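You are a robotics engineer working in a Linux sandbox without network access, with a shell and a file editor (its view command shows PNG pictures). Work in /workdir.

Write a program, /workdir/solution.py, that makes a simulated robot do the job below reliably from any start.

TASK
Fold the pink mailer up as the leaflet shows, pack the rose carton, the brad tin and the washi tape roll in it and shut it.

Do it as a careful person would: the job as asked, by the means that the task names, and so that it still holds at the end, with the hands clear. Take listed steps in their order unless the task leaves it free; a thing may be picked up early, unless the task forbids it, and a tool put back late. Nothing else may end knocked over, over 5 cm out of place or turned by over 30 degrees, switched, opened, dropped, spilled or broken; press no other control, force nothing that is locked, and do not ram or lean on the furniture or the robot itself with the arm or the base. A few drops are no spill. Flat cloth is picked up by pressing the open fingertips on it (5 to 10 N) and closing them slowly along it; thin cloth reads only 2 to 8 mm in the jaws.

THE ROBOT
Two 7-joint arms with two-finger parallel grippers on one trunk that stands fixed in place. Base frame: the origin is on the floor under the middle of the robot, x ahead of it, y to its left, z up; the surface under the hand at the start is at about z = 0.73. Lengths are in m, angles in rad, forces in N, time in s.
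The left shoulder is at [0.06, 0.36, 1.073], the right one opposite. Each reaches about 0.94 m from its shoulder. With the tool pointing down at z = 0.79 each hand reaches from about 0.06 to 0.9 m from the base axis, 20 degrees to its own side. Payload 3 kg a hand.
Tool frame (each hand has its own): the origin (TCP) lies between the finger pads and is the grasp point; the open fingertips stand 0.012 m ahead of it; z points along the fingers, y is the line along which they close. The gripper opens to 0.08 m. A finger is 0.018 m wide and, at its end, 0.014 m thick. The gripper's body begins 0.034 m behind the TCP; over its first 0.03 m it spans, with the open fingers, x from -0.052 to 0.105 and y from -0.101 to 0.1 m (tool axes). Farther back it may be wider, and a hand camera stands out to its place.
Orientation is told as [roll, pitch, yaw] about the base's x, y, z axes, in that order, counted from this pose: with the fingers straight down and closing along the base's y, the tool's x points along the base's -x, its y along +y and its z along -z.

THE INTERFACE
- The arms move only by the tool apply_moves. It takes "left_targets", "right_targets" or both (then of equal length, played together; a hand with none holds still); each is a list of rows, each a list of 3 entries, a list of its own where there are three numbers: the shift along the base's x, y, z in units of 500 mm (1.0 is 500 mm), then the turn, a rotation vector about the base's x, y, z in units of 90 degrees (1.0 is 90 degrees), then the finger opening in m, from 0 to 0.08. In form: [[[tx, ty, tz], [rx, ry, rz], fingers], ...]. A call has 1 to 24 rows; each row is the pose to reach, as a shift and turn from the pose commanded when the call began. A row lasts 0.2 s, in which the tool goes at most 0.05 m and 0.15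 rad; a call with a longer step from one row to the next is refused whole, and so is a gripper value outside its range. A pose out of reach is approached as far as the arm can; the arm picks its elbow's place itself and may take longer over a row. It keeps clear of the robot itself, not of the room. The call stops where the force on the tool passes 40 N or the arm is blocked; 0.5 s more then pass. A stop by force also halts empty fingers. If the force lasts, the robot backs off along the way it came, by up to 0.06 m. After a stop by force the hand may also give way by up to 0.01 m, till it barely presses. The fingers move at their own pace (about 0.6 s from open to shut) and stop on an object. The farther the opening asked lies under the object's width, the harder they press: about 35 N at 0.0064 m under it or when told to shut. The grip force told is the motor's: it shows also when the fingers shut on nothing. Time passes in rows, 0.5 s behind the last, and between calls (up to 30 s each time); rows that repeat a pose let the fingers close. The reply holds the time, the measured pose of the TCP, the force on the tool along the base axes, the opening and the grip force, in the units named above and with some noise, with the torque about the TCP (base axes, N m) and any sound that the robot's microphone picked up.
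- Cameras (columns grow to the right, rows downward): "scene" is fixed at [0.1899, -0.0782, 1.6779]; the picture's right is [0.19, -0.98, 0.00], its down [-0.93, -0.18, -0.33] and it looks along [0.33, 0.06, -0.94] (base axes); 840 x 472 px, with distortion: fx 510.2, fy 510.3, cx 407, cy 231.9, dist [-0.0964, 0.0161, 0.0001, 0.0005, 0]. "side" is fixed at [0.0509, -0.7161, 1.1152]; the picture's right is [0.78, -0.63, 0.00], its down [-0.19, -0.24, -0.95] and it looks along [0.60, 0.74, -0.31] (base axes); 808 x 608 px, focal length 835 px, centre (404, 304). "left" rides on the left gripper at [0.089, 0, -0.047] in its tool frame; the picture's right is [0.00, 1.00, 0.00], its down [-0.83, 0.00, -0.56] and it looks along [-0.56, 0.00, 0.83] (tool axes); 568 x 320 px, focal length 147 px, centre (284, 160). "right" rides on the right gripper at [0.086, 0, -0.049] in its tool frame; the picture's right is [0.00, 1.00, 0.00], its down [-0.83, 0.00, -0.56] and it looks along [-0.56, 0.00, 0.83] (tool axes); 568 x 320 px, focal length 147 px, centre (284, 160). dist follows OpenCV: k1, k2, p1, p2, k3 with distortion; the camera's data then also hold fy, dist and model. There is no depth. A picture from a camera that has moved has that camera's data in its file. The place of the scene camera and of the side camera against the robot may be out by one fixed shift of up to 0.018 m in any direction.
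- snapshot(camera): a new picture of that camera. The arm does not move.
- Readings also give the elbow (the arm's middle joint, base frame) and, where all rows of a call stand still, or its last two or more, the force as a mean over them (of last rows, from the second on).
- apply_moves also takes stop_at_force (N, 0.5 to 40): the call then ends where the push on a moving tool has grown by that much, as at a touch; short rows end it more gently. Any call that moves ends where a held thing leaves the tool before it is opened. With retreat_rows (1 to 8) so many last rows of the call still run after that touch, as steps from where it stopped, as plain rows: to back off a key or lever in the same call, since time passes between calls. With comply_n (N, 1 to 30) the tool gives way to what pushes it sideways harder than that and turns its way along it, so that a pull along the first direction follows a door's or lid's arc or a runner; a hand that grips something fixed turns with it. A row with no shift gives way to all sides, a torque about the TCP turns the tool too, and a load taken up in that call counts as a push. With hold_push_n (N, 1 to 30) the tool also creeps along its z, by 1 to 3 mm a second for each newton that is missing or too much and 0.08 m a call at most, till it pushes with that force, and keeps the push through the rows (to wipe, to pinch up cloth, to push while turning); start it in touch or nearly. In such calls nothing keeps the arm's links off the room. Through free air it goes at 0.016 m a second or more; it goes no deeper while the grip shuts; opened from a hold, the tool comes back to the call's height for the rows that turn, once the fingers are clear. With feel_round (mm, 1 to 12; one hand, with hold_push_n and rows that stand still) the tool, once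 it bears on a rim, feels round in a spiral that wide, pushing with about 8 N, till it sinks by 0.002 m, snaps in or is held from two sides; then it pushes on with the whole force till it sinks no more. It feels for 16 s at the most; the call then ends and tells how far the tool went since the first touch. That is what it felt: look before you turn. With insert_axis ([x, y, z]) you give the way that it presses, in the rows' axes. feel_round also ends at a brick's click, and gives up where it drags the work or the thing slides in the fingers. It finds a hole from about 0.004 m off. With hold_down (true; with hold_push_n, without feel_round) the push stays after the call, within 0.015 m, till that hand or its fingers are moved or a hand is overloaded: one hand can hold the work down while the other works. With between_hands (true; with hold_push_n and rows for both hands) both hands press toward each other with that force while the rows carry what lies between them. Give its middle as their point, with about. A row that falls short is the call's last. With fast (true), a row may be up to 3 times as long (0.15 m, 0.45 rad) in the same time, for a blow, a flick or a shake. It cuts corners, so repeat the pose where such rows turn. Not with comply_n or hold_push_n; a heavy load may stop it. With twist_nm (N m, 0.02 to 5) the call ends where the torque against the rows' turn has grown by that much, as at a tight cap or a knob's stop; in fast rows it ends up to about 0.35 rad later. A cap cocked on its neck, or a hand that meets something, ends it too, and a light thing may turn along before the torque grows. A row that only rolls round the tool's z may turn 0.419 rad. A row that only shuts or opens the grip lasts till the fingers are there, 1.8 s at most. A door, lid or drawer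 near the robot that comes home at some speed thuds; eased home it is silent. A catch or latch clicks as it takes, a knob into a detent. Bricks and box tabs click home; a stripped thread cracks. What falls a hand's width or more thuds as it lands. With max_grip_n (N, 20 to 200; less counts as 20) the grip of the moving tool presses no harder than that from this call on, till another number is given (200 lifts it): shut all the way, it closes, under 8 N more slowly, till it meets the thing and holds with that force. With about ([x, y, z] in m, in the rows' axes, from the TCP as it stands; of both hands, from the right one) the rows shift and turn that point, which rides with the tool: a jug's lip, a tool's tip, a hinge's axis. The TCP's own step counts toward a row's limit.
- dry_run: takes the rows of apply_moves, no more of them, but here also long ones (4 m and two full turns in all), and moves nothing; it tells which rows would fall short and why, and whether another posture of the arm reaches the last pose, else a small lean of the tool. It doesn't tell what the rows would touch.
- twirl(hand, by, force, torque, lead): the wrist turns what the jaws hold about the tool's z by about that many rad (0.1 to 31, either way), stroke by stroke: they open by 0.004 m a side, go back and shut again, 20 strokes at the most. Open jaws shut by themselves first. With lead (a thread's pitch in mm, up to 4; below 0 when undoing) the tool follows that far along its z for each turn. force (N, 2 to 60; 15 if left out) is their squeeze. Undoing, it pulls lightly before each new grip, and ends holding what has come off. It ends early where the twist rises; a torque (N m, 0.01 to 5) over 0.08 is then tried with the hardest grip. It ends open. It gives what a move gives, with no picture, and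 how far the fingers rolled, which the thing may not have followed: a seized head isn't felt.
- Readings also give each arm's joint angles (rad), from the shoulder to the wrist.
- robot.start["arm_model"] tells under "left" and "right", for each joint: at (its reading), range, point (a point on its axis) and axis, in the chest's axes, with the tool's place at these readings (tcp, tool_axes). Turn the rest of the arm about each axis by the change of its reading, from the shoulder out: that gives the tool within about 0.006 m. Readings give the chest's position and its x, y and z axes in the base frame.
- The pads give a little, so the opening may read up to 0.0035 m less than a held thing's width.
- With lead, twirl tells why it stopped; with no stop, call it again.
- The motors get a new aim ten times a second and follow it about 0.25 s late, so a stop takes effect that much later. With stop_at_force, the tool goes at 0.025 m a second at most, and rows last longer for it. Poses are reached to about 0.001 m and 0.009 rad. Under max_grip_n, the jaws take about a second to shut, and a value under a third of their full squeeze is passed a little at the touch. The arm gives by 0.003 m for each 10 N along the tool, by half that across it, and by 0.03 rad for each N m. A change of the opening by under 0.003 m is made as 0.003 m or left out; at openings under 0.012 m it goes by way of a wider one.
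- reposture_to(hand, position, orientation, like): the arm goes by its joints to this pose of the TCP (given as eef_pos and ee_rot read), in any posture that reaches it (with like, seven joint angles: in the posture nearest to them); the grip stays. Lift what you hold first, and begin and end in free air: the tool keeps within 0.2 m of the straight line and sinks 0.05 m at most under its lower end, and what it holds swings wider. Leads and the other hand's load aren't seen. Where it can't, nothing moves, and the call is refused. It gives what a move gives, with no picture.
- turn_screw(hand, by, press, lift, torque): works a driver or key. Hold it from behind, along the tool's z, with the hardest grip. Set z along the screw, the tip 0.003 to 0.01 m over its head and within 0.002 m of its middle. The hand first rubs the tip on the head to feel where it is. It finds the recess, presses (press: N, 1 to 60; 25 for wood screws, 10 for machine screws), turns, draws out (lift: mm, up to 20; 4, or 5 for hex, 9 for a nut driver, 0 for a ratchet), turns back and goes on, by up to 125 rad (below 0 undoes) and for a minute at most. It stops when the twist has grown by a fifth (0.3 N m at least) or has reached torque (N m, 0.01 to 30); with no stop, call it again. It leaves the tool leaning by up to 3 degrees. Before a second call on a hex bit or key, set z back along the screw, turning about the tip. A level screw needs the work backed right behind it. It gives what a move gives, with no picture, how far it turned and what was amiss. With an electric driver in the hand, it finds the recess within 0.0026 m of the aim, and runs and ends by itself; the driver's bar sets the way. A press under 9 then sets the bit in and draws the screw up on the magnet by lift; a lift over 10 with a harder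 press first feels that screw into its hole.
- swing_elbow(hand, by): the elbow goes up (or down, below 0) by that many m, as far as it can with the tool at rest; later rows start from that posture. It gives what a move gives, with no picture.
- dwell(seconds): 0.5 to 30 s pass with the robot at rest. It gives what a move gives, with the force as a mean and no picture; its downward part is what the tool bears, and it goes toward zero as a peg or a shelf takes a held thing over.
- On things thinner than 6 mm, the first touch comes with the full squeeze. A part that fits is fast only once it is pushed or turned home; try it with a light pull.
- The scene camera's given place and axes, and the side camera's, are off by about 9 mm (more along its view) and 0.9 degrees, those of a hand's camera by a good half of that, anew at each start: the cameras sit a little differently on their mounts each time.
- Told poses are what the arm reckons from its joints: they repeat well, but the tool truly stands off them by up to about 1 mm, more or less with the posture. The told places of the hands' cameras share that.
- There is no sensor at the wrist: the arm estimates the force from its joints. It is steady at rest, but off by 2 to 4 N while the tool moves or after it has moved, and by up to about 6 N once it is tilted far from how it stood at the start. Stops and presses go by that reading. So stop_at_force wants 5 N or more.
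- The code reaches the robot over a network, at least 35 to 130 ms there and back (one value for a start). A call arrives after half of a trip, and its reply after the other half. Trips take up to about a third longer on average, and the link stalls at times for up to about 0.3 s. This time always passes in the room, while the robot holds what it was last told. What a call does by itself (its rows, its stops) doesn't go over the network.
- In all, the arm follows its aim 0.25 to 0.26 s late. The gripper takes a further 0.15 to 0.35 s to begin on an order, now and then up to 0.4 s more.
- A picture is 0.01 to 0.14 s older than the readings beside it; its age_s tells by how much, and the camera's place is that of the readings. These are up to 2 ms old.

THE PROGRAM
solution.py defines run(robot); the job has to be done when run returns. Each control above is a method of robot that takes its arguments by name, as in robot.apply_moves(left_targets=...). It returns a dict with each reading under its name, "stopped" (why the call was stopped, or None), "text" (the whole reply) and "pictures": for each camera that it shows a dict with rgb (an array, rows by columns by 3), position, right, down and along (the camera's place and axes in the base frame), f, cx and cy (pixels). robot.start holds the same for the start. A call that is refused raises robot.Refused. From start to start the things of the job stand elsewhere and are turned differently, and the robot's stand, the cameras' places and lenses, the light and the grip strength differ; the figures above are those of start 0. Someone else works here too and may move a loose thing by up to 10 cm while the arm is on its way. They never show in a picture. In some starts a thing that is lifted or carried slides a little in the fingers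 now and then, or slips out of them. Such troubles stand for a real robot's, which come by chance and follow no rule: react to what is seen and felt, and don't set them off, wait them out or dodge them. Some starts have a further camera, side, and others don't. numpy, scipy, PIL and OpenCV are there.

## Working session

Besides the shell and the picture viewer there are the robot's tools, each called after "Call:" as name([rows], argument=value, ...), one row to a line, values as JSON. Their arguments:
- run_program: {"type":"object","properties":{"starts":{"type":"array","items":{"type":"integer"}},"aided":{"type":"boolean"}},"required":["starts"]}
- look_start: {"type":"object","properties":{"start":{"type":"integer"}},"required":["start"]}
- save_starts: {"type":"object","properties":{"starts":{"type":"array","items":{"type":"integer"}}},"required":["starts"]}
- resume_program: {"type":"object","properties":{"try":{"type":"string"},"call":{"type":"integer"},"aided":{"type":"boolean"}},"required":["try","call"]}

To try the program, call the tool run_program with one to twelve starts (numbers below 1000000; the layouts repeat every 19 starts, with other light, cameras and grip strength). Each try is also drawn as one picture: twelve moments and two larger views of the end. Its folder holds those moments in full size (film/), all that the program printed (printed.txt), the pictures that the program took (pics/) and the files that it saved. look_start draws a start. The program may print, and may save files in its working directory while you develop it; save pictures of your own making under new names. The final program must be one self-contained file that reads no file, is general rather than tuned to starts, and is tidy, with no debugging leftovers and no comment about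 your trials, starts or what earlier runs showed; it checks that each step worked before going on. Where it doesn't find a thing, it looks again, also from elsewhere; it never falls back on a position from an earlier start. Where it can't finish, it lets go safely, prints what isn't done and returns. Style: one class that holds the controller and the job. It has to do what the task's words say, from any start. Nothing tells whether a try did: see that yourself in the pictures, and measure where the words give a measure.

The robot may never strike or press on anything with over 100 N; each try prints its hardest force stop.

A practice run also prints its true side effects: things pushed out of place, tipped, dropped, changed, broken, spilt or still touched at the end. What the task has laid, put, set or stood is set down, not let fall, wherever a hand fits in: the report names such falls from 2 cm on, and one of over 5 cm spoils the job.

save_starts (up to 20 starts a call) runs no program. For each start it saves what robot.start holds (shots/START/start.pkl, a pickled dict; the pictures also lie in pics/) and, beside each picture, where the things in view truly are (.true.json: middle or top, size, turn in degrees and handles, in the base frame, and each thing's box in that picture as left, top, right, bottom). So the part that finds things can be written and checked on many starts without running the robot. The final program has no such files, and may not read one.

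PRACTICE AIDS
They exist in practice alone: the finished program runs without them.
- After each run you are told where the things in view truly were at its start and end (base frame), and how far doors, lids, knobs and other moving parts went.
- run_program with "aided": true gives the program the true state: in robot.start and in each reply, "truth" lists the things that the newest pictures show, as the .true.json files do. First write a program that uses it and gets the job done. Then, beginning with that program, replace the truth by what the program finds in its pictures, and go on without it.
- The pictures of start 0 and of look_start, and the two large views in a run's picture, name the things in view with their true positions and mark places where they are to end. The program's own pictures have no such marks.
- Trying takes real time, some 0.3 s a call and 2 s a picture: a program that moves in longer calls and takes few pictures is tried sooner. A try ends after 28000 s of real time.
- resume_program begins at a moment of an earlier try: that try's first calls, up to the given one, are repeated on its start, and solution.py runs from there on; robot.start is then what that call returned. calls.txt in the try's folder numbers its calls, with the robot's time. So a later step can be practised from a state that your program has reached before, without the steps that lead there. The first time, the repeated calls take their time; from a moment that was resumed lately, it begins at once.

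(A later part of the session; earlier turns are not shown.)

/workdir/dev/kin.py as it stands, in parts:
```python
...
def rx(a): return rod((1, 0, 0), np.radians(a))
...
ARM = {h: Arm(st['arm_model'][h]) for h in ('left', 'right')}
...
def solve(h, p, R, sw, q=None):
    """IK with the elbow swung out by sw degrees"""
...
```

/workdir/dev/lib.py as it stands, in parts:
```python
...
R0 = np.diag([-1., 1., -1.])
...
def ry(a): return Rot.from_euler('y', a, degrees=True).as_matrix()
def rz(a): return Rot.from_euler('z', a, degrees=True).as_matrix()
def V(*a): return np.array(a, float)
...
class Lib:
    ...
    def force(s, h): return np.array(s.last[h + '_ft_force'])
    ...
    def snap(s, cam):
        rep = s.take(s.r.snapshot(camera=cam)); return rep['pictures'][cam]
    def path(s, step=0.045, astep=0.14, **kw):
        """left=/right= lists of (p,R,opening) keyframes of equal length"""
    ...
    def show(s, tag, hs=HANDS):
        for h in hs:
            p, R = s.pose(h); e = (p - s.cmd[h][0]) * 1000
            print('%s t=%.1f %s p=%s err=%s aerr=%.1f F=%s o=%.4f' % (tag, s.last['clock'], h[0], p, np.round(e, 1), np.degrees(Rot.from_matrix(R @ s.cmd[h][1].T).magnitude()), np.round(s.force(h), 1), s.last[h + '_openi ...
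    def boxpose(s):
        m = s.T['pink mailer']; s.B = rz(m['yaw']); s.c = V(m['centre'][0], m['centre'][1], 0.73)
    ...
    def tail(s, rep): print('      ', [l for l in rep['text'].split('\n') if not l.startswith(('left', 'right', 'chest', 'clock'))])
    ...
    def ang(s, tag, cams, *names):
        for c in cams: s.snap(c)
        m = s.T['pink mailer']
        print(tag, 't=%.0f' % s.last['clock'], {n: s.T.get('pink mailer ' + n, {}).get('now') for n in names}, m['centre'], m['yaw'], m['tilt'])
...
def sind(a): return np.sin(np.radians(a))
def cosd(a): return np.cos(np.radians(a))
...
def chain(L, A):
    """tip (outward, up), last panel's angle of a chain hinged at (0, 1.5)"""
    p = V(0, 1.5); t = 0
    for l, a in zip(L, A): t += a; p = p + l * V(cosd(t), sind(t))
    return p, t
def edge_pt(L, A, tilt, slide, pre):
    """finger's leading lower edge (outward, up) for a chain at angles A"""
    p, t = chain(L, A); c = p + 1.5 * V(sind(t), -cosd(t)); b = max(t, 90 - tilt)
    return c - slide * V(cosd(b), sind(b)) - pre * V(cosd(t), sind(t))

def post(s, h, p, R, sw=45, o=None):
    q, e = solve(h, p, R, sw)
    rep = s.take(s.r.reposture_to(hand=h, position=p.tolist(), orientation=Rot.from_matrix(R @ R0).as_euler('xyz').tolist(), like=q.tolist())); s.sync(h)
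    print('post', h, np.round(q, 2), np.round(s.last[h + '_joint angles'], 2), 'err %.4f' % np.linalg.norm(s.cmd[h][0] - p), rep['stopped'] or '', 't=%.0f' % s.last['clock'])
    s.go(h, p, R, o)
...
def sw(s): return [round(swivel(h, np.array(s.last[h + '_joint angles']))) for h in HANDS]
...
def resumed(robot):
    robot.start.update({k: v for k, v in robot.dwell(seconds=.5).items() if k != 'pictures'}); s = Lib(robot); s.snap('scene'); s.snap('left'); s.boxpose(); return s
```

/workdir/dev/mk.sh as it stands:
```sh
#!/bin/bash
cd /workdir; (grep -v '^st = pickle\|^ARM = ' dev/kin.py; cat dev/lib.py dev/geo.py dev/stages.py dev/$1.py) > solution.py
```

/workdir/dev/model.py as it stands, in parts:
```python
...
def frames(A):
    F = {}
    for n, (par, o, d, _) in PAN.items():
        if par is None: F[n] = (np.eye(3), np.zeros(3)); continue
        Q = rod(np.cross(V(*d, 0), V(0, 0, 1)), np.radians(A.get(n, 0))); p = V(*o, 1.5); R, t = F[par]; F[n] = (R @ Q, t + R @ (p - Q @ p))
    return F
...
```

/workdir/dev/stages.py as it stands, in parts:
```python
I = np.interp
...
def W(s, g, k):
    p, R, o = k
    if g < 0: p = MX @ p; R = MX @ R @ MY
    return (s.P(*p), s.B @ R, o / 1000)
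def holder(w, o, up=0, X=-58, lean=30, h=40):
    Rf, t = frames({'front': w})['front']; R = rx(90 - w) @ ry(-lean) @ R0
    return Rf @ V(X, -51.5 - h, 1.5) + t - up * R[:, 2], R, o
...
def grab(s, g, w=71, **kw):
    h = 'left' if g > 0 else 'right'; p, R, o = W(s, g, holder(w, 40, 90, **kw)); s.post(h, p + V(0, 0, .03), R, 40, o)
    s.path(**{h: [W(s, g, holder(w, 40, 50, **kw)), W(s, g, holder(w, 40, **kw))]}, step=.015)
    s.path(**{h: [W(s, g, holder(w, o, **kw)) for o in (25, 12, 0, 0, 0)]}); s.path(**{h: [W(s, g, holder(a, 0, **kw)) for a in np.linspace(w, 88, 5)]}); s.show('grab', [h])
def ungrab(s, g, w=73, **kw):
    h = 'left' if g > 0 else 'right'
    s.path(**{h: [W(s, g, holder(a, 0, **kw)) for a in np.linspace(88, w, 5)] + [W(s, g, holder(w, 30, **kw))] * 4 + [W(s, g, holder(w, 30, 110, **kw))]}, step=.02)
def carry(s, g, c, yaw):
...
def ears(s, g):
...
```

View /workdir/runs/022_start13/film.png

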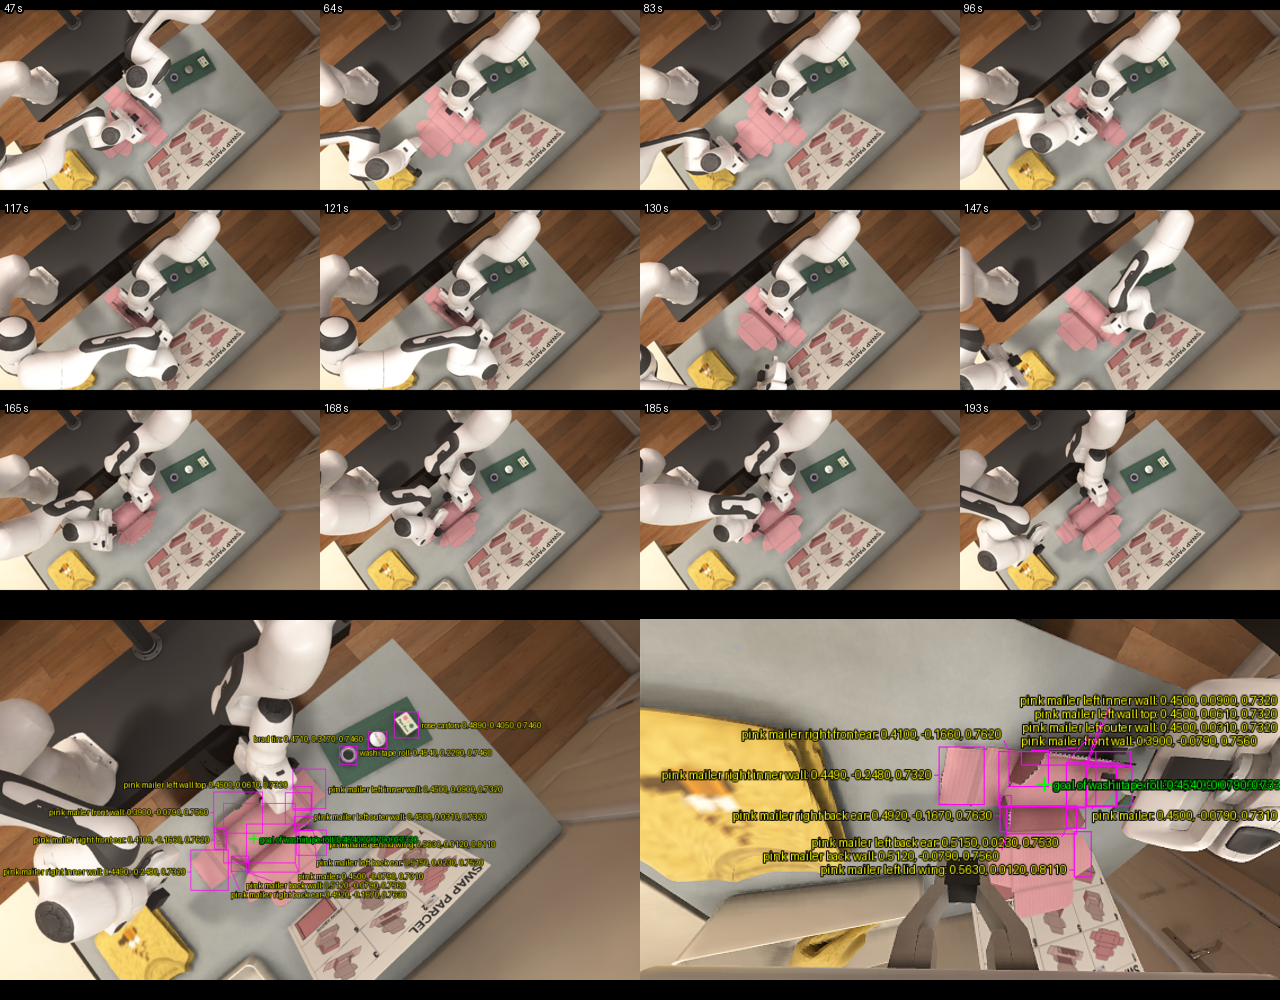

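```bash
cd /workdir; ls runs/022_start13 runs/022_start13/pics | head -20 | tr '\n' ' '; python3 - <<'E'
import json,glob
f=sorted(glob.glob('runs/022_start13/pics/*.json')); print(open(f[3]).read()[:600])
E
python3 - <<'E'
import cv2,numpy as np
d='/workdir/runs/022_start13/pics/'
ims=[cv2.imread(d+n) for n in ('118_right.png','123_right.png','146_left.png','147_right.png','155_right.png','160_right.png')]
cv2.imwrite('/workdir/v/a.png',np.vstack([np.hstack(ims[i:i+2]) for i in (0,2,4)]))
E
```

```text
runs/022_start13: calls.txt film film.png pics printed.txt solution.py  runs/022_start13/pics: 108_scene.json 108_scene.png 109_left.json 109_left.png 111_scene.json 111_scene.png 112_right.json 112_right.png 114_scene.json 114_scene.png 115_right.json {"position": [0.6722, -0.0496, 0.8186], "right": [0.1209, -0.9855, -0.1185], "down": [-0.3386, -0.1532, 0.9284], "along": [-0.9331, -0.0722, -0.3521], "f": 146.8, "cx": 284.0, "cy": 160.0, "age_s": 0.039}
```

View /workdir/v/a.png

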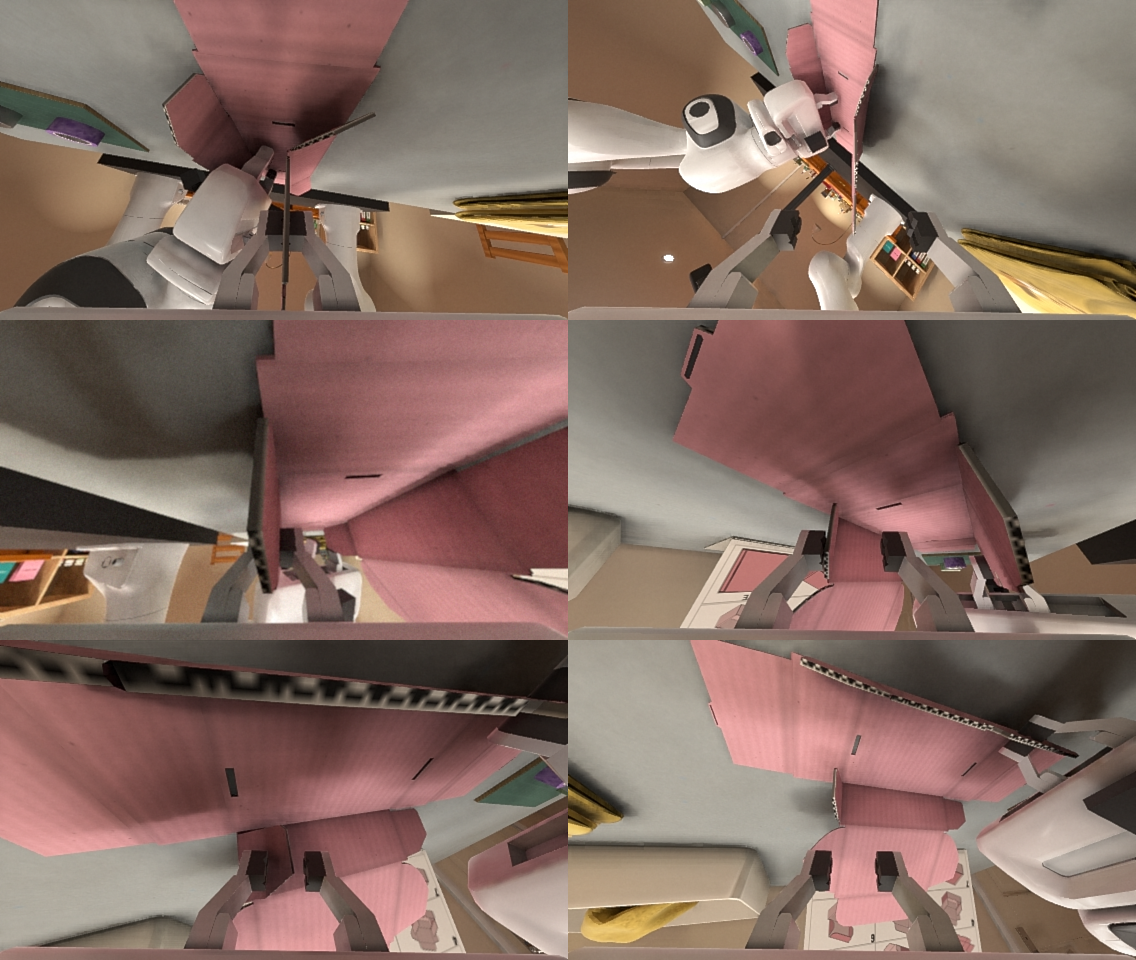

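```bash
cd /workdir
cat >> dev/stages.py <<'E'
SL = [53, 6.8, 51]
def roll(k, phi):
    Q = ry(-phi); p = V(-83.2, 0, 0); return (p + Q @ (k[0] - p), Q @ k[1], k[2])
def sidekey(Ei, rho, o, Y=-20, lead=False):
    R = ry(rho) @ rz(-90) @ rz(180) @ R0
    return V(Ei[0], Y, Ei[1]) - R @ V(0, o / 2 + 14 * lead, 12), R, o
def onpanel(a, b, d):
    p, t = chain([53, 6.8, d], [a, b, b]); return p + 1.5 * V(sind(t), -cosd(t)) + V(83.2, 0)
def side(s, g, **hk):
    h, m = ('right', 'left')[::g]; n = 'right ' if g > 0 else 'left '; cams = ['scene', 'left', 'right']
    N = (n + 'outer wall', n + 'wall top', n + 'inner wall', 'back wall', 'front wall', n + 'back ear', n + 'front ear'); H = holder(88, 0, **hk)
    def go(*k, **kw): return s.path(**{h: [W(s, g, x) for x in k]}, **kw)
    def log(t):
        for c in cams: s.snap(c)
        b = s.T['pink mailer']; print(t, [s.T.get('pink mailer ' + x, {}).get('now') for x in N], b['centre'], b['yaw'], b['tilt'], np.round(s.force(h), 1), s.last[h + '_opening'], s.last.get('sound', ''))
    p, R, o = W(s, g, sidekey((212, 110), 0, 0, lead=True)); s.post(h, p, R, 35, o)
    s.path(**{m: [W(s, g, roll(H, 3.2))]}, astep=.02); go(sidekey((206, 20), 0, 0, lead=True), step=.03); go(sidekey((204, 2), 0, 0, lead=True), sidekey((192.5, 2), 0, 0, lead=True), step=.004); log('touch')
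    def k1(a):
        b = I(a, [0, 30, 60, 80, 90], [0, 17, 28, 36, 43]); rho = I(a, [5, 35, 90], [0, 30, 36]); o = I(a, [35, 60], [0, 52])
        return sidekey(edge_pt(SL, [a, b, b], rho, I(a, [5, 40], [13, 11]), I(a, [5, 30], [2, 0])) + V(83.2, 0), rho, o, I(a, [30, 80], [-20, -20]), True)
    s.path(**{m: [W(s, g, H)], h: [W(s, g, k1(6))]}, astep=.015); a0 = 6; log('6')
    for a in (30, 60, 90): go(*[k1(x) for x in np.linspace(a0, a, 12)[1:]]); a0 = a; log(str(a))
    def k2(b, pre=0):
        Ei = onpanel(90, b, 28); rho = I(b, [45, 60, 80], [36, 18, 0]); return sidekey(Ei, rho, max((84.7 - Ei[0]) / cosd(rho) - pre, 0))
    b0 = 43
    for b in (60, 75, 85, 90): go(*[k2(x) for x in np.linspace(b0, b, 8)[1:]]); b0 = b; log('b%d' % b)
    for pre in (3, 7):
        rep = go(*[k2(90, pre)] * 4); log('sq'); s.tail(rep)
    k = k2(90); go(*[(k[0], k[1], 30)] * 4); log('open'); go((k[0] + V(0, 0, 90), k[1], 30), step=.02); log('up')
E
cat > dev/e11.py <<'E'
def run(robot):
    s = resumed(robot); s.B = rz(-90); s.c = V(.45, -.08, .73); s.cmd['left'][2] = 0; print(s.sw(), s.last['left_joint angles'])
    side(s, 1)
E
dev/mk.sh e11; tail -8 runs/022_start13/calls.txt
```

```text
141 185.1 s snapshot
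142 187.9 s apply_moves
143 189.1 s apply_moves
144 189.2 s snapshot
145 189.3 s snapshot
146 189.4 s snapshot
147 190.6 s apply_moves
148 193.2 s apply_moves
```

Call:
resume_program(try="022_start13", call=146, aided=true)

```text
start 13: the program ran to its end; ended at 229 s after 59 calls; force stops 0; side effects: swap box front is still touched; picture: runs/023_start13/film.png
truly, at the start (base frame, m): pink mailer middle [0.475, -0.059, 0.731], turned -173.0 degrees; rose carton middle [0.489, 0.405, 0.746], turned -5.0 degrees; pink mailer inside top [0.476, -0.063, 0.733], turned -173.0 degrees; brad tin middle [0.471, 0.317, 0.746], turned -11.0 degrees; washi tape roll middle [0.454, 0.229, 0.746], turned -11.0 degrees; small project board middle [0.471, 0.317, 0.733], turned -11.0 degrees; pink mailer right outer wall middle [0.366, -0.072, 0.731], turned to -0.0 degrees (shut 90.0, open 0.0); pink mailer right front ear middle [0.365, 0.005, 0.731], turned to -0.0 degrees (shut 90.0, open 0.0); pink mailer right wall top middle [0.336, -0.076, 0.731], turned to -0.0 degrees (shut 90.0, open 0.0); pink mailer front wall middle [0.466, 0.018, 0.731], turned to 0.0 degrees (shut 90.0, open 0.0); pink mailer right back ear middle [0.383, -0.147, 0.731], turned to 0.0 degrees (shut 90.0, open 0.0); pink mailer right inner wall middle [0.307, -0.079, 0.731], turned to -0.0 degrees (shut 90.0, open 0.0); pink mailer back wall middle [0.484, -0.137, 0.731], turned to -0.0 degrees (shut 90.0, open 0.0); pink mailer left outer wall middle [0.584, -0.046, 0.731], turned to -0.0 degrees (shut 90.0, open 0.0); pink mailer left front ear middle [0.568, 0.029, 0.731], turned to -0.0 degrees (shut 90.0, open 0.0); pink mailer right lid wing middle [0.403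, -0.224, 0.731], turned to 0.0 degrees (shut 90.0, open 0.0)
truly, at the end (base frame, m): pink mailer middle [0.45, -0.08, 0.732], turned -90.0 degrees; rose carton middle [0.489, 0.405, 0.746], turned -5.0 degrees; pink mailer inside top [0.454, -0.08, 0.733], turned -90.0 degrees; brad tin middle [0.471, 0.317, 0.746], turned -11.0 degrees; washi tape roll middle [0.454, 0.229, 0.746], turned -11.0 degrees; pink mailer left front ear middle [0.397, 0.022, 0.757], turned to -0.9 degrees (shut 90.0, open 0.0); pink mailer front wall middle [0.397, -0.08, 0.758], turned to 87.6 degrees (shut 90.0, open 0.0); pink mailer right inner wall middle [0.45, -0.176, 0.792], turned to 65.6 degrees (shut 90.0, open 0.0); pink mailer left outer wall middle [0.449, 0.03, 0.732], turned to 0.9 degrees (shut 90.0, open 0.0); pink mailer right wall top middle [0.45, -0.198, 0.775], turned to 34.9 degrees (shut 90.0, open 0.0); pink mailer right front ear middle [0.42, -0.162, 0.758], turned to 84.0 degrees (shut 90.0, open 0.0); pink mailer left wall top middle [0.449, 0.06, 0.733], turned to 0.3 degrees (shut 90.0, open 0.0); pink mailer right outer wall middle [0.45, -0.18, 0.752], turned to 49.0 degrees (shut 90.0, open 0.0); pink mailer right back ear middle [0.492, -0.167, 0.763], turned to 70.1 degrees (shut 90.0, open 0.0); pink mailer left back ear middle [0.513, 0.023, 0.753], turned to -6.7 degrees (shut 90.0, open 0.0); pink mailer left inner wall middle [0.449, 0.089, 0.733], turned to 0.1 degrees (shut 90.0, open 0.0)
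truly, parts that move: pink mailer right outer wall turns from 90 (shut) to 0 (open) degrees: -0 at the start, -0 to 90.5 on the way, 49 at the end; pink mailer right front ear turns from 90 (shut) to 0 (open) degrees: -0 at the start, -1 to 138.3 on the way, 84 at the end; pink mailer right wall top turns from 90 (shut) to 0 (open) degrees: -0 at the start, -0 to 68.5 on the way, 34.9 at the end; pink mailer front wall turns from 90 (shut) to 0 (open) degrees: 0 at the start, 0 to 88 on the way, 87.6 at the end; pink mailer right back ear turns from 90 (shut) to 0 (open) degrees: 0 at the start, -23.6 to 135.9 on the way, 70.1 at the end; pink mailer right inner wall turns from 90 (shut) to 0 (open) degrees: -0 at the start, -0 to 111.9 on the way, 65.6 at the end; pink mailer back wall turns from 90 (shut) to 0 (open) degrees: -0 at the start, -0 to 145.3 on the way, 66.2 at the end; pink mailer left outer wall turns from 90 (shut) to 0 (open) degrees: -0 at the start, -0 to 2.9 on the way, 0.9 at the end
[30, -1] [-0.031, 0.733, 0.78, 2.503, 0.244, -0.258, -1.307]
post right [-1.55  0.61  1.49  2.72 -1.09  0.7   0.9 ] [-1.55  0.58  1.49  2.72 -1.06  0.67  0.87] err 0.0007  t=194
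touch [0.1, -0.0, -0.0, 65.8, 87.8, 70.0, 71.4] [0.45, -0.079, 0.736] -90.0 3 [-0.4 -1.5  0.5] 0.0 
6 [4.7, 2.5, 2.1, 65.9, 87.7, 70.0, 71.4] [0.45, -0.079, 0.732] -90.0 0 [-0.2 -2.2  0.3] 0.0 
30 [23.3, 28.7, 13.7, 65.9, 86.3, 70.0, 73.0] [0.45, -0.08, 0.733] -90.0 1 [ 0.6 -2.  -2.2] 0.0 
60 [60.2, 41.2, 12.2, 65.9, 87.8, 74.3, 85.9] [0.45, -0.079, 0.732] -90.0 0 [ 0.5 -1.6  1.9] 0.0523 
90 [90.5, 68.5, 26.8, 65.9, 88.0, 101.2, 90.0] [0.45, -0.079, 0.732] -90.0 0 [-0.4 -2.7  5.4] 0.0526 
b60 [90.4, 58.6, 59.3, 65.7, 87.9, 97.4, 89.8] [0.45, -0.079, 0.732] -90.0 0 [0.4 0.8 6.3] 0.0341 
b75 [88.5, 46.2, 100.3, 65.4, 87.8, 88.7, 89.3] [0.45, -0.079, 0.732] -90.0 0 [-1.1 -1.2  6.3] 0.0235 
b85 [89.1, 41.2, 110.9, 65.6, 87.8, 89.0, 89.4] [0.45, -0.079, 0.732] -90.0 0 [-1.7  1.9 16.2] 0.0209 
b90 [89.2, 40.2, 111.9, 65.8, 87.7, 89.0, 89.4] [0.45, -0.08, 0.732] -90.0 0 [-0.6  5.  21.7] 0.0206 
sq [89.2, 40.1, 111.9, 65.9, 87.7, 89.0, 89.4] [0.45, -0.081, 0.731] -90.0 0 [ 0.9  5.2 16.1] 0.0206 
       []
sq [89.2, 40.1, 111.8, 66.1, 87.7, 89.1, 89.4] [0.45, -0.08, 0.731] -90.0 0 [-0.5 -3.1 20.6] 0.0206 
       []
open [88.9, 40.4, 108.5, 66.2, 87.8, 88.9, 89.3] [0.45, -0.081, 0.732] -90.0 0 [-0.3  5.6  9.6] 0.0317 
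up [49.1, 34.9, 65.6, 66.2, 87.6, 70.1, 84.0] [0.45, -0.08, 0.732] -90.0 0 [ 0.  -0.5  0.2] 0.0307
```

```bash
cd /workdir
cat > dev/t6.py <<'E'
from model import *
from kin import *
def holder(w,X=-58,lean=30):
    Rf,t=frames({'front':w})['front']; return Rf@V(X,-51.5-40,1.5)+t, rx(90-w)@ry(-lean)@R0, 3
MX = np.diag([-1., 1, 1]); MY = np.diag([1., -1, 1])
for c in ((.45,-.08),(.53,0),(.53,-.1),(.53,-.25),(.6,-.25)):
  B=rz(-90); C=V(*c,.73); out=[]
  for h in ('left','right'):
    for w in (71,88):
      p,R,_=holder(w)
      if h=='right': p=MX@p; R=MX@R@MY
      out.append('%s%d '%(h[0],w)+'/'.join('%.2f'%solve(h,C+B@p/1000,B@R,sw)[0][5] for sw in (0,20,40,60)))
  print(c,out)
E
cd dev; python3 t6.py; python3 -c "
from kin import *; print(ARM['left'].lim, ARM['right'].lim)"
```

```text
(0.45, -0.08) ['l71 0.23/0.19/0.36/0.58', 'l88 0.31/-0.16/0.14/0.43', 'r71 0.43/0.24/0.24/0.43', 'r88 0.43/-0.25/0.10/0.40']
(0.53, 0) ['l71 0.30/0.08/0.19/0.43', 'l88 0.40/0.10/0.12/0.42', 'r71 0.30/0.08/0.19/0.43', 'r88 0.40/0.10/0.12/0.42']
(0.53, -0.1) ['l71 0.17/0.03/0.25/0.49', 'l88 0.34/0.06/0.15/0.43', 'r71 0.40/0.14/0.10/0.35', 'r88 0.46/0.16/0.12/0.43']
(0.53, -0.25) ['l71 -0.00/0.07/0.31/0.54', 'l88 0.29/0.07/0.23/0.47', 'r71 0.52/-0.33/-0.00/0.30', 'r88 0.56/0.28/0.25/0.54']
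(0.6, -0.25) ['l71 0.05/0.03/0.26/0.48', 'l88 0.38/0.21/0.30/0.51', 'r71 0.51/-0.34/0.01/0.31', 'r88 0.60/0.36/0.34/0.58']
[[-2.86234  2.86234]
 [-1.72788  1.72788]
 [-2.86234  2.86234]
 [ 0.10472  3.03687]
 [-2.86234  2.86234]
 [-0.57596  3.12414]
 [-3.64774  2.07694]] [[-2.86234  2.86234]
 [-1.72788  1.72788]
 [-2.86234  2.86234]
 [ 0.10472  3.03687]
 [-2.86234  2.86234]
 [-0.57596  3.12414]
 [-3.64774  2.07694]]
```

```bash
cd /workdir; python3 - <<'E'
s=open('dev/stages.py').read()
s=s.replace("X=-58, lean=30, h=40","X=-55, lean=28, h=43")
s=s.replace("[W(s, g, holder(w, 30, **kw))] * 4 + [W(s, g, holder(w, 30, 110, **kw))]}, step=.02)","[W(s, g, holder(w, 30, **kw))] * 3 + [W(s, g, (holder(w, 30, **kw)[0] + V(0, 0, 45), holder(w, 30, **kw)[1], 30)), W(s, g, (V(-150, -50, 190), R0, 30))]}, step=.03)")
s=s.replace("p, R, o = W(s, g, holder(w, 40, 90, **kw)); s.post(h, p + V(0, 0, .03), R, 40, o)","p, R, o = W(s, g, holder(w, 40, 70, **kw)); s.post(h, p + V(0, 0, .02), R, 55, o)")
s=s.replace("[W(s, g, holder(w, 40, 50, **kw)), W(s, g, holder(w, 40, **kw))]}, step=.015)","[W(s, g, holder(w, 40, 40, **kw)), W(s, g, holder(w, 40, **kw))]}, step=.025)")
s=s[:s.index('def side(s, g')]
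s+='''def side(s, g, lift=True, end=None, **hk):
    h, m = ('right', 'left')[::g]; n = 'right ' if g > 0 else 'left '; cams = ['scene', 'left', 'right']
    N = (n + 'outer wall', n + 'wall top', n + 'inner wall', 'back wall', 'front wall', n + 'back ear', n + 'front ear'); H = holder(88, 0, **hk)
    def go(*k, **kw): return s.path(**{h: [W(s, g, x) for x in k]}, **kw)
    def log(t, cams=cams):
        for c in cams: s.snap(c)
        b = s.T['pink mailer']; print(t, [s.T.get('pink mailer ' + x, {}).get('now') for x in N], b['centre'], b['yaw'], b['tilt'], np.round(s.force(h), 1), s.last[h + '_opening'], s.last.get('sound', ''))
    def k1(a, off=0):
        b = I(a, [0, 30, 60, 80, 90], [0, 17, 28, 36, 43]); rho = I(a, [5, 35, 90], [0, 30, 36]); o = I(a, [35, 60], [0, 52])
        return sidekey(edge_pt(SL, [a, b, b], rho, I(a, [5, 40], [14, 12]), I(a, [5, 30], [2, 0])) + V(83.2 + off, 0), rho, o, -18, True)
    p, R, o = W(s, g, sidekey((212, 110), 0, 0, lead=True)); s.post(h, p, R, 35, o)
    if lift:
        s.path(**{m: [W(s, g, roll(H, 3.2))]}, astep=.02); go(sidekey((206, 20), 0, 0, lead=True), step=.03); go(sidekey((204, 2), 0, 0, lead=True), sidekey((192.5, 2), 0, 0, lead=True), step=.004)
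        s.path(**{m: [W(s, g, H)], h: [W(s, g, k1(6))]}, astep=.015); a0 = 6
    else: a0 = 12; go(k1(a0, 16), step=.03); go(k1(a0), step=.004)
    if end:
        go(*[k1(x) for x in np.linspace(a0, end, 14)[1:]]); log('crease', [h]); go(*[k1(x) for x in np.linspace(end, 12, 6)[1:]], k1(12, 16), sidekey((212, 110), 0, 0, lead=True)); log('rel', [h, 'scene']); return
    for a in (50, 90): go(*[k1(x) for x in np.linspace(a0, a, 16)[1:]]); a0 = a; log(str(a), ['scene', m])
    def k2(b, pre=0):
        Ei = onpanel(90, b, 28); rho = I(b, [45, 60, 80], [36, 18, 0]); return sidekey(Ei, rho, max((84.7 - Ei[0]) / cosd(rho) - pre, 0), -18)
    b0 = 43
    for b in (65, 80, 90): rep = go(*[k2(x) for x in np.linspace(b0, b, 8)[1:]]); b0 = b; log('b%d' % b); s.tail(rep)
    for pre in (4,):
        rep = go(*[k2(90, pre)] * 4); log('sq'); s.tail(rep)
    k = k2(90); go(*[(k[0], k[1], 30)] * 3, (k[0] + V(0, 0, 50), k[1], 30), (k[0] + V(60, 0, 150), k[1], 30), step=.02); log('up')
def presshold(s, g, wf=71, wb=66):
    h = 'left' if g > 0 else 'right'; R = ry(-12) @ R0
    def c1(w): return 51.5 + 51 * cosd(w) - 22 * sind(w), 1.5 + 51 * sind(w) + 22 * cosd(w)
    def k(t, dz):
        (yf, zf), (yb, zb) = c1(wf + (90 - wf) * t), c1(wb + (90 - wb) * t)
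        return W(s, g, (V(-85, (yb - yf) / 2, (zf + zb) / 2 + dz) - R @ V(0, 0, 12), R, min(80, 80 + yf + yb - c1(wf)[0] - c1(wb)[0])))
    p, Q, o = k(0, 80); s.post(h, p, Q, 45, o); s.go(h, *k(0, 10), step=.03); s.go(h, *k(0, 2), step=.004); f0 = s.force(h)
    for d in range(0, 10):
        s.go(h, *k(0, -d)); f = s.force(h) - f0
        if f[2] > 10: break
    s.ang('press %d %s' % (d, np.round(f, 1)), ['scene', h], 'back wall', 'front wall')
    s.path(**{h: [k(t, -d) for t in np.linspace(0, 1.08, 13)[1:]]}); s.ang('closed', ['scene', h], 'back wall', 'front wall', 'right back ear', 'right front ear'); s.show('', [h])
'''
open('dev/stages.py','w').write(s)
E
cat > dev/e11.py <<'E'
def run(robot):
    s = resumed(robot); s.B = rz(-90); s.c = V(.45, -.08, .73); s.cmd['left'][2] = 0
    s.go('right', s.cmd['right'][0] + V(0, -.12, .05))
    s.path(left=[(s.cmd['left'][0] + V(.05, .02, 0), None, 0)], step=.015); s.c = s.c + V(.05, .02, 0); ungrab(s, 1, X=-58, lean=30, h=40)
    s.snap('scene'); s.boxpose(); grab(s, -1, 72); ears(s, -1); side(s, -1, end=45); ungrab(s, -1)
    s.snap('scene'); s.boxpose(); presshold(s, -1); side(s, -1, lift=False)
E
dev/mk.sh e11
```

```text
(no output)
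```

Call:
resume_program(try="022_start13", call=146, aided=true)

```text
start 13: the program ran to its end; ended at 305 s after 100 calls; force stops 0; side effects: swap box right front ear is still touched; swap box right back ear is still touched; swap box right dust is still touched; picture: runs/024_start13/film.png
truly, at the start (base frame, m): pink mailer middle [0.475, -0.059, 0.731], turned -173.0 degrees; rose carton middle [0.489, 0.405, 0.746], turned -5.0 degrees; pink mailer inside top [0.476, -0.063, 0.733], turned -173.0 degrees; brad tin middle [0.471, 0.317, 0.746], turned -11.0 degrees; washi tape roll middle [0.454, 0.229, 0.746], turned -11.0 degrees; small project board middle [0.471, 0.317, 0.733], turned -11.0 degrees; pink mailer right outer wall middle [0.366, -0.072, 0.731], turned to -0.0 degrees (shut 90.0, open 0.0); pink mailer right front ear middle [0.365, 0.005, 0.731], turned to -0.0 degrees (shut 90.0, open 0.0); pink mailer right wall top middle [0.336, -0.076, 0.731], turned to -0.0 degrees (shut 90.0, open 0.0); pink mailer front wall middle [0.466, 0.018, 0.731], turned to 0.0 degrees (shut 90.0, open 0.0); pink mailer right back ear middle [0.383, -0.147, 0.731], turned to 0.0 degrees (shut 90.0, open 0.0); pink mailer right inner wall middle [0.307, -0.079, 0.731], turned to -0.0 degrees (shut 90.0, open 0.0); pink mailer back wall middle [0.484, -0.137, 0.731], turned to -0.0 degrees (shut 90.0, open 0.0); pink mailer left outer wall middle [0.584, -0.046, 0.731], turned to -0.0 degrees (shut 90.0, open 0.0); pink mailer left front ear middle [0.568, 0.029, 0.731], turned to -0.0 degrees (shut 90.0, open 0.0); pink mailer right lid wing middle [0.403, -0.224, 0.731], turned to 0.0 degrees (shut 90.0, open 0.0)
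truly, at the end (base frame, m): pink mailer middle [0.499, -0.065, 0.732], turned -90.0 degrees; rose carton middle [0.491, 0.392, 0.746], turned -5.0 degrees; pink mailer inside top [0.503, -0.065, 0.733], turned -90.0 degrees; brad tin middle [0.474, 0.304, 0.746], turned -11.0 degrees; washi tape roll middle [0.456, 0.216, 0.746], turned -11.0 degrees; pink mailer right back ear middle [0.53, -0.146, 0.758], turned to 87.0 degrees (shut 90.0, open 0.0); pink mailer right front ear middle [0.47, -0.145, 0.757], turned to 88.9 degrees (shut 90.0, open 0.0); pink mailer right outer wall middle [0.5, -0.175, 0.732], turned to 0.8 degrees (shut 90.0, open 0.0); pink mailer right wall top middle [0.5, -0.205, 0.732], turned to 0.0 degrees (shut 90.0, open 0.0); pink mailer right lid wing middle [0.589, -0.155, 0.821], turned to -4.4 degrees (shut 90.0, open 0.0); pink mailer back wall middle [0.552, -0.064, 0.758], turned to 87.1 degrees (shut 90.0, open 0.0); pink mailer front wall middle [0.447, -0.065, 0.758], turned to 89.3 degrees (shut 90.0, open 0.0); pink mailer right inner wall middle [0.5, -0.234, 0.733], turned to -0.0 degrees (shut 90.0, open 0.0); pink mailer lid middle [0.587, -0.064, 0.821], turned to -39.9 degrees (shut 90.0, open 0.0); pink mailer left inner wall middle [0.498, 0.066, 0.773], turned to 1.2 degrees (shut 90.0, open 0.0); pink mailer left lid wing middle [0.587, 0.027, 0.822], turned to 0.4 degrees (shut 90.0, open 0.0)
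truly, parts that move: pink mailer right outer wall turns from 90 (shut) to 0 (open) degrees: -0 at the start, -0 to 7.2 on the way, 0.8 at the end; pink mailer right front ear turns from 90 (shut) to 0 (open) degrees: -0 at the start, -0 to 92.1 on the way, 88.9 at the end; pink mailer right wall top turns from 90 (shut) to 0 (open) degrees: -0 at the start, -0 to -0 on the way, 0 at the end; pink mailer front wall turns from 90 (shut) to 0 (open) degrees: 0 at the start, 0 to 91 on the way, 89.3 at the end; pink mailer right back ear turns from 90 (shut) to 0 (open) degrees: 0 at the start, 0 to 89.2 on the way, 87 at the end; pink mailer right inner wall turns from 90 (shut) to 0 (open) degrees: -0 at the start, -0 to -0 on the way, -0 at the end; pink mailer back wall turns from 90 (shut) to 0 (open) degrees: -0 at the start, -0 to 89.9 on the way, 87.1 at the end; pink mailer left outer wall turns from 90 (shut) to 0 (open) degrees: -0 at the start, -0 to 32.7 on the way, -0 at the end
eft front ear': -1.0} [0.499, -0.06, 0.732] -90.0 0
90 t=222 {'back wall': 75.0, 'front wall': 87.4, 'left back ear': 88.5, 'left front ear': -1.0} [0.499, -0.06, 0.732] -90.0 0
143 t=225 {'back wall': 62.0, 'front wall': 87.1, 'left back ear': 136.5, 'left front ear': -1.0} [0.5, -0.06, 0.732] -91.0 0
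rel t=229 {'back wall': 63.7, 'front wall': 87.4, 'left back ear': 70.4, 'left front ear': -1.0} [0.5, -0.059, 0.732] -90.0 0
max t=239 {'back wall': 64.6, 'front wall': 87.3, 'left back ear': 70.4, 'left front ear': 141.3} [0.499, -0.06, 0.732] -90.0 0
 t=238.6 l p=[0.4789 0.0111 0.7658] err=[-0.   0.2 -0.1] aerr=0.5 F=[ 3.2  2.7 -2.4] o=0.0000
 t=238.6 r p=[ 0.4461 -0.1141  0.7747] err=[ 0.1 -0.1  0.2] aerr=0.4 F=[ 1.5 -1.7 -0.1] o=0.0029
rel t=244 {'back wall': 64.9, 'front wall': 87.4, 'left back ear': 70.4, 'left front ear': 73.0} [0.5, -0.059, 0.732] -90.0 0
post left [-0.92  0.65  1.26  2.45 -1.    0.75  1.12] [-0.89  0.6   1.23  2.45 -0.95  0.72  1.09] err 0.0009  t=247
crease [32.7, 52.0, 11.2, 65.3, 86.7, 70.4, 78.7] [0.5, -0.06, 0.732] -90.0 0 [ 1.1  3.8 -1.6] 0.0206 
rel [11.0, 24.1, 1.4, 65.5, 87.1, 70.4, 73.0] [0.5, -0.06, 0.732] -90.0 0 [ 1.   1.  -4.4] 0.0 
post right [-1.02  0.81  1.34  2.41 -0.99  0.71 -0.53] [-1.01  0.78  1.33  2.41 -0.96  0.69 -0.55] err 0.0004  t=267
press 4 [-1.   1.1 10.2] t=275 {'back wall': 65.1, 'front wall': 72.0} [0.5, -0.059, 0.731] -90.0 0
closed t=280 {'back wall': 89.9, 'front wall': 90.9, 'right back ear': 73.3, 'right front ear': 74.5} [0.499, -0.059, 0.732] -90.0 1
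 t=279.7 r p=[ 0.5004 -0.1466  0.7928] err=[ 0.6 -0.1  3.2] aerr=0.7 F=[ 0.2 -0.8  9.5] o=0.0370
post left [-0.92  0.65  1.26  2.45 -1.    0.75  1.12] [-0.9   0.6   1.23  2.46 -0.95  0.7   1.09] err 0.0002  t=281
50 [18.2, 77.9, 10.6, 89.9, 91.0, 71.7, 74.7] [0.5, -0.059, 0.742] -90.0 7 [ 2.3  3.2 -1. ] 0.0307 
90 [6.6, 149.4, 5.5, 89.9, 88.9, 94.2, 94.3] [0.499, -0.068, 0.731] -89.0 0 [-0.1  5.8  1.5] 0.0528 
b65 [7.6, 140.5, 5.8, 87.3, 88.8, 90.5, 90.5] [0.499, -0.068, 0.731] -89.0 0 [1.6 1.9 1.2] 0.0307 
       []
b80 [7.1, 144.1, 5.9, 87.3, 88.7, 92.2, 92.3] [0.499, -0.068, 0.731] -89.0 0 [ 0.7  4.  -0.6] 0.0197 
       []
b90 [-0.0, 147.2, 6.0, 87.3, 89.3, 89.6, 89.6] [0.499, -0.066, 0.731] -89.0 0 [ 1.  -2.7  2.5] 0.0115 
       []
sq [-0.0, 148.6, 6.2, 87.3, 89.6, 90.5, 90.4] [0.499, -0.066, 0.731] -90.0 0 [ 2.6 -2.4  3.1] 0.0079 
       []
up [-0.0, 148.6, 1.2, 87.1, 89.3, 90.5, 90.4] [0.499, -0.065, 0.732] -90.0 0 [ 1.4 -2.  -2.4] 0.03
```

```bash
cd /workdir; ls runs/024_start13/pics | grep png | tail -26 | tr '\n' ' '; python3 - <<'E'
import cv2,numpy as np,glob
f=sorted(glob.glob('/workdir/runs/024_start13/pics/*_left.png'))[-6:]; r=sorted(glob.glob('/workdir/runs/024_start13/pics/*_right.png'))
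print(f,r[-7:])
ims=[cv2.imread(n) for n in (f[0],f[1],f[3],f[5])]
cv2.imwrite('/workdir/v/a.png',np.vstack([np.hstack(ims[i:i+2]) for i in (0,2)]))
E
```

```text
231_left.png 232_scene.png 234_scene.png 244_scene.png 245_right.png 247_scene.png 248_right.png 254_scene.png 255_right.png 257_scene.png 258_right.png 260_scene.png 261_left.png 262_right.png 264_scene.png 265_left.png 266_right.png 268_scene.png 269_left.png 270_right.png 272_scene.png 273_left.png 274_right.png 276_scene.png 277_left.png 278_right.png ['/workdir/runs/024_start13/pics/231_left.png', '/workdir/runs/024_start13/pics/261_left.png', '/workdir/runs/024_start13/pics/265_left.png', '/workdir/runs/024_start13/pics/269_left.png', '/workdir/runs/024_start13/pics/273_left.png', '/workdir/runs/024_start13/pics/277_left.png'] ['/workdir/runs/024_start13/pics/255_right.png', '/workdir/runs/024_start13/pics/258_right.png', '/workdir/runs/024_start13/pics/262_right.png', '/workdir/runs/024_start13/pics/266_right.png', '/workdir/runs/024_start13/pics/270_right.png', '/workdir/runs/024_start13/pics/274_right.png', '/workdir/runs/024_start13/pics/278_right.png']
```

View /workdir/v/a.png

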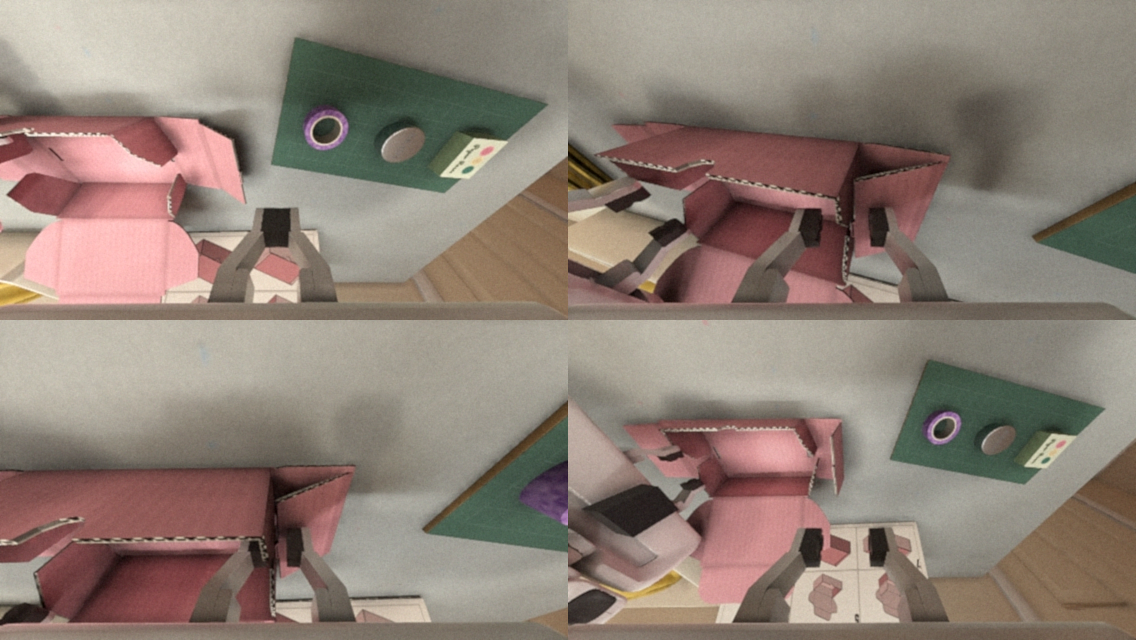

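```bash
cd /workdir
python3 - <<'E'
s=open('dev/stages.py').read()
a=s.index('def side(s, g'); b=s.index('def presshold')
s=s[:a]+'''def side(s, g, first=True, **hk):
    h, m = ('right', 'left')[::g]; n = 'right ' if g > 0 else 'left '; cams = ['scene', 'left', 'right']
    N = (n + 'outer wall', n + 'wall top', n + 'inner wall', 'back wall', 'front wall', n + 'back ear', n + 'front ear'); H = holder(88, 0, **hk)
    def go(*k, **kw): return s.path(**{h: [W(s, g, x) for x in k]}, **kw)
    def log(t, cams=cams):
        for c in cams: s.snap(c)
        b = s.T['pink mailer']; print(t, [s.T.get('pink mailer ' + x, {}).get('now') for x in N], b['centre'], b['yaw'], b['tilt'], np.round(s.force(h), 1), s.last[h + '_opening'], s.last.get('sound', ''))
    def k1(a, off=0):
        b = I(a, [0, 30, 60, 80, 90], [0, 15, 25, 33, 41]); rho = I(a, [9, 35, 90], [0, 30, 36]); o = I(a, [35, 60], [0, 52])
        return sidekey(edge_pt(SL, [a, b, b], rho, I(a, [9, 40], [14, 9]), I(a, [9, 30], [1.5, 0])) + V(83.2 + off, 0), rho, o, -15, True)
    p, R, o = W(s, g, sidekey((212, 110), 0, 0, lead=True)); s.post(h, p, R, 35, o)
    s.path(**{m: [W(s, g, roll(H, 5))]}, astep=.03); go(sidekey((204, 25), 0, 0, lead=True), step=.03); go(sidekey((202, 9), 0, 0, lead=True), sidekey((191.5, 9), 0, 0, lead=True), step=.004)
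    s.path(**{m: [W(s, g, H)], h: [W(s, g, k1(8.5))]}, astep=.015); a0 = 8.5; log('8', [h])
    for a in (45, 90): go(*[k1(x) for x in np.linspace(a0, a, 16)[1:]]); a0 = a; log(str(a), ['scene', h])
    def k2(b, pre=0):
        Ei = onpanel(90, b, 28); rho = I(b, [45, 60, 80], [36, 18, 0]); return sidekey(Ei, rho, max((84.7 - Ei[0]) / cosd(rho) - pre, 0), -15)
    b0 = 45; go(k2(43), k2(44), k2(45), k2(45)); log('b45')
    if first: ungrab(s, g); log('free'); presshold(s, g); log('pressed')
    for b in (65, 80, 90): rep = go(*[k2(x) for x in np.linspace(b0, b, 8)[1:]]); b0 = b; log('b%d' % b); s.tail(rep)
    for pre in (4,):
        rep = go(*[k2(90, pre)] * 4); log('sq'); s.tail(rep)
    k = k2(90); go(*[(k[0], k[1], 30)] * 3, (k[0] + V(0, 0, 50), k[1], 30), (k[0] + V(60, 0, 150), k[1], 30), step=.02); log('up')
    if first: s.go(m, s.cmd[m][0] + V(0, 0, .012), step=.004); s.go(m, s.cmd[m][0] + s.B @ V(-g * .05, -.05, .1)); log('alone')
'''+s[b:]
open('dev/stages.py','w').write(s)
E
cat > dev/e11.py <<'E'
def run(robot):
    s = resumed(robot); s.B = rz(-90); s.c = V(.4995, -.0595, .73); s.cmd['right'][2] = 0
    side(s, -1)
E
dev/mk.sh e11; grep -n " 24[3-5]\." runs/024_start13/calls.txt
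```

```text
186:186 243.7 s apply_moves
187:187 243.8 s snapshot
188:188 243.9 s snapshot
189:189 244.1 s snapshot
```

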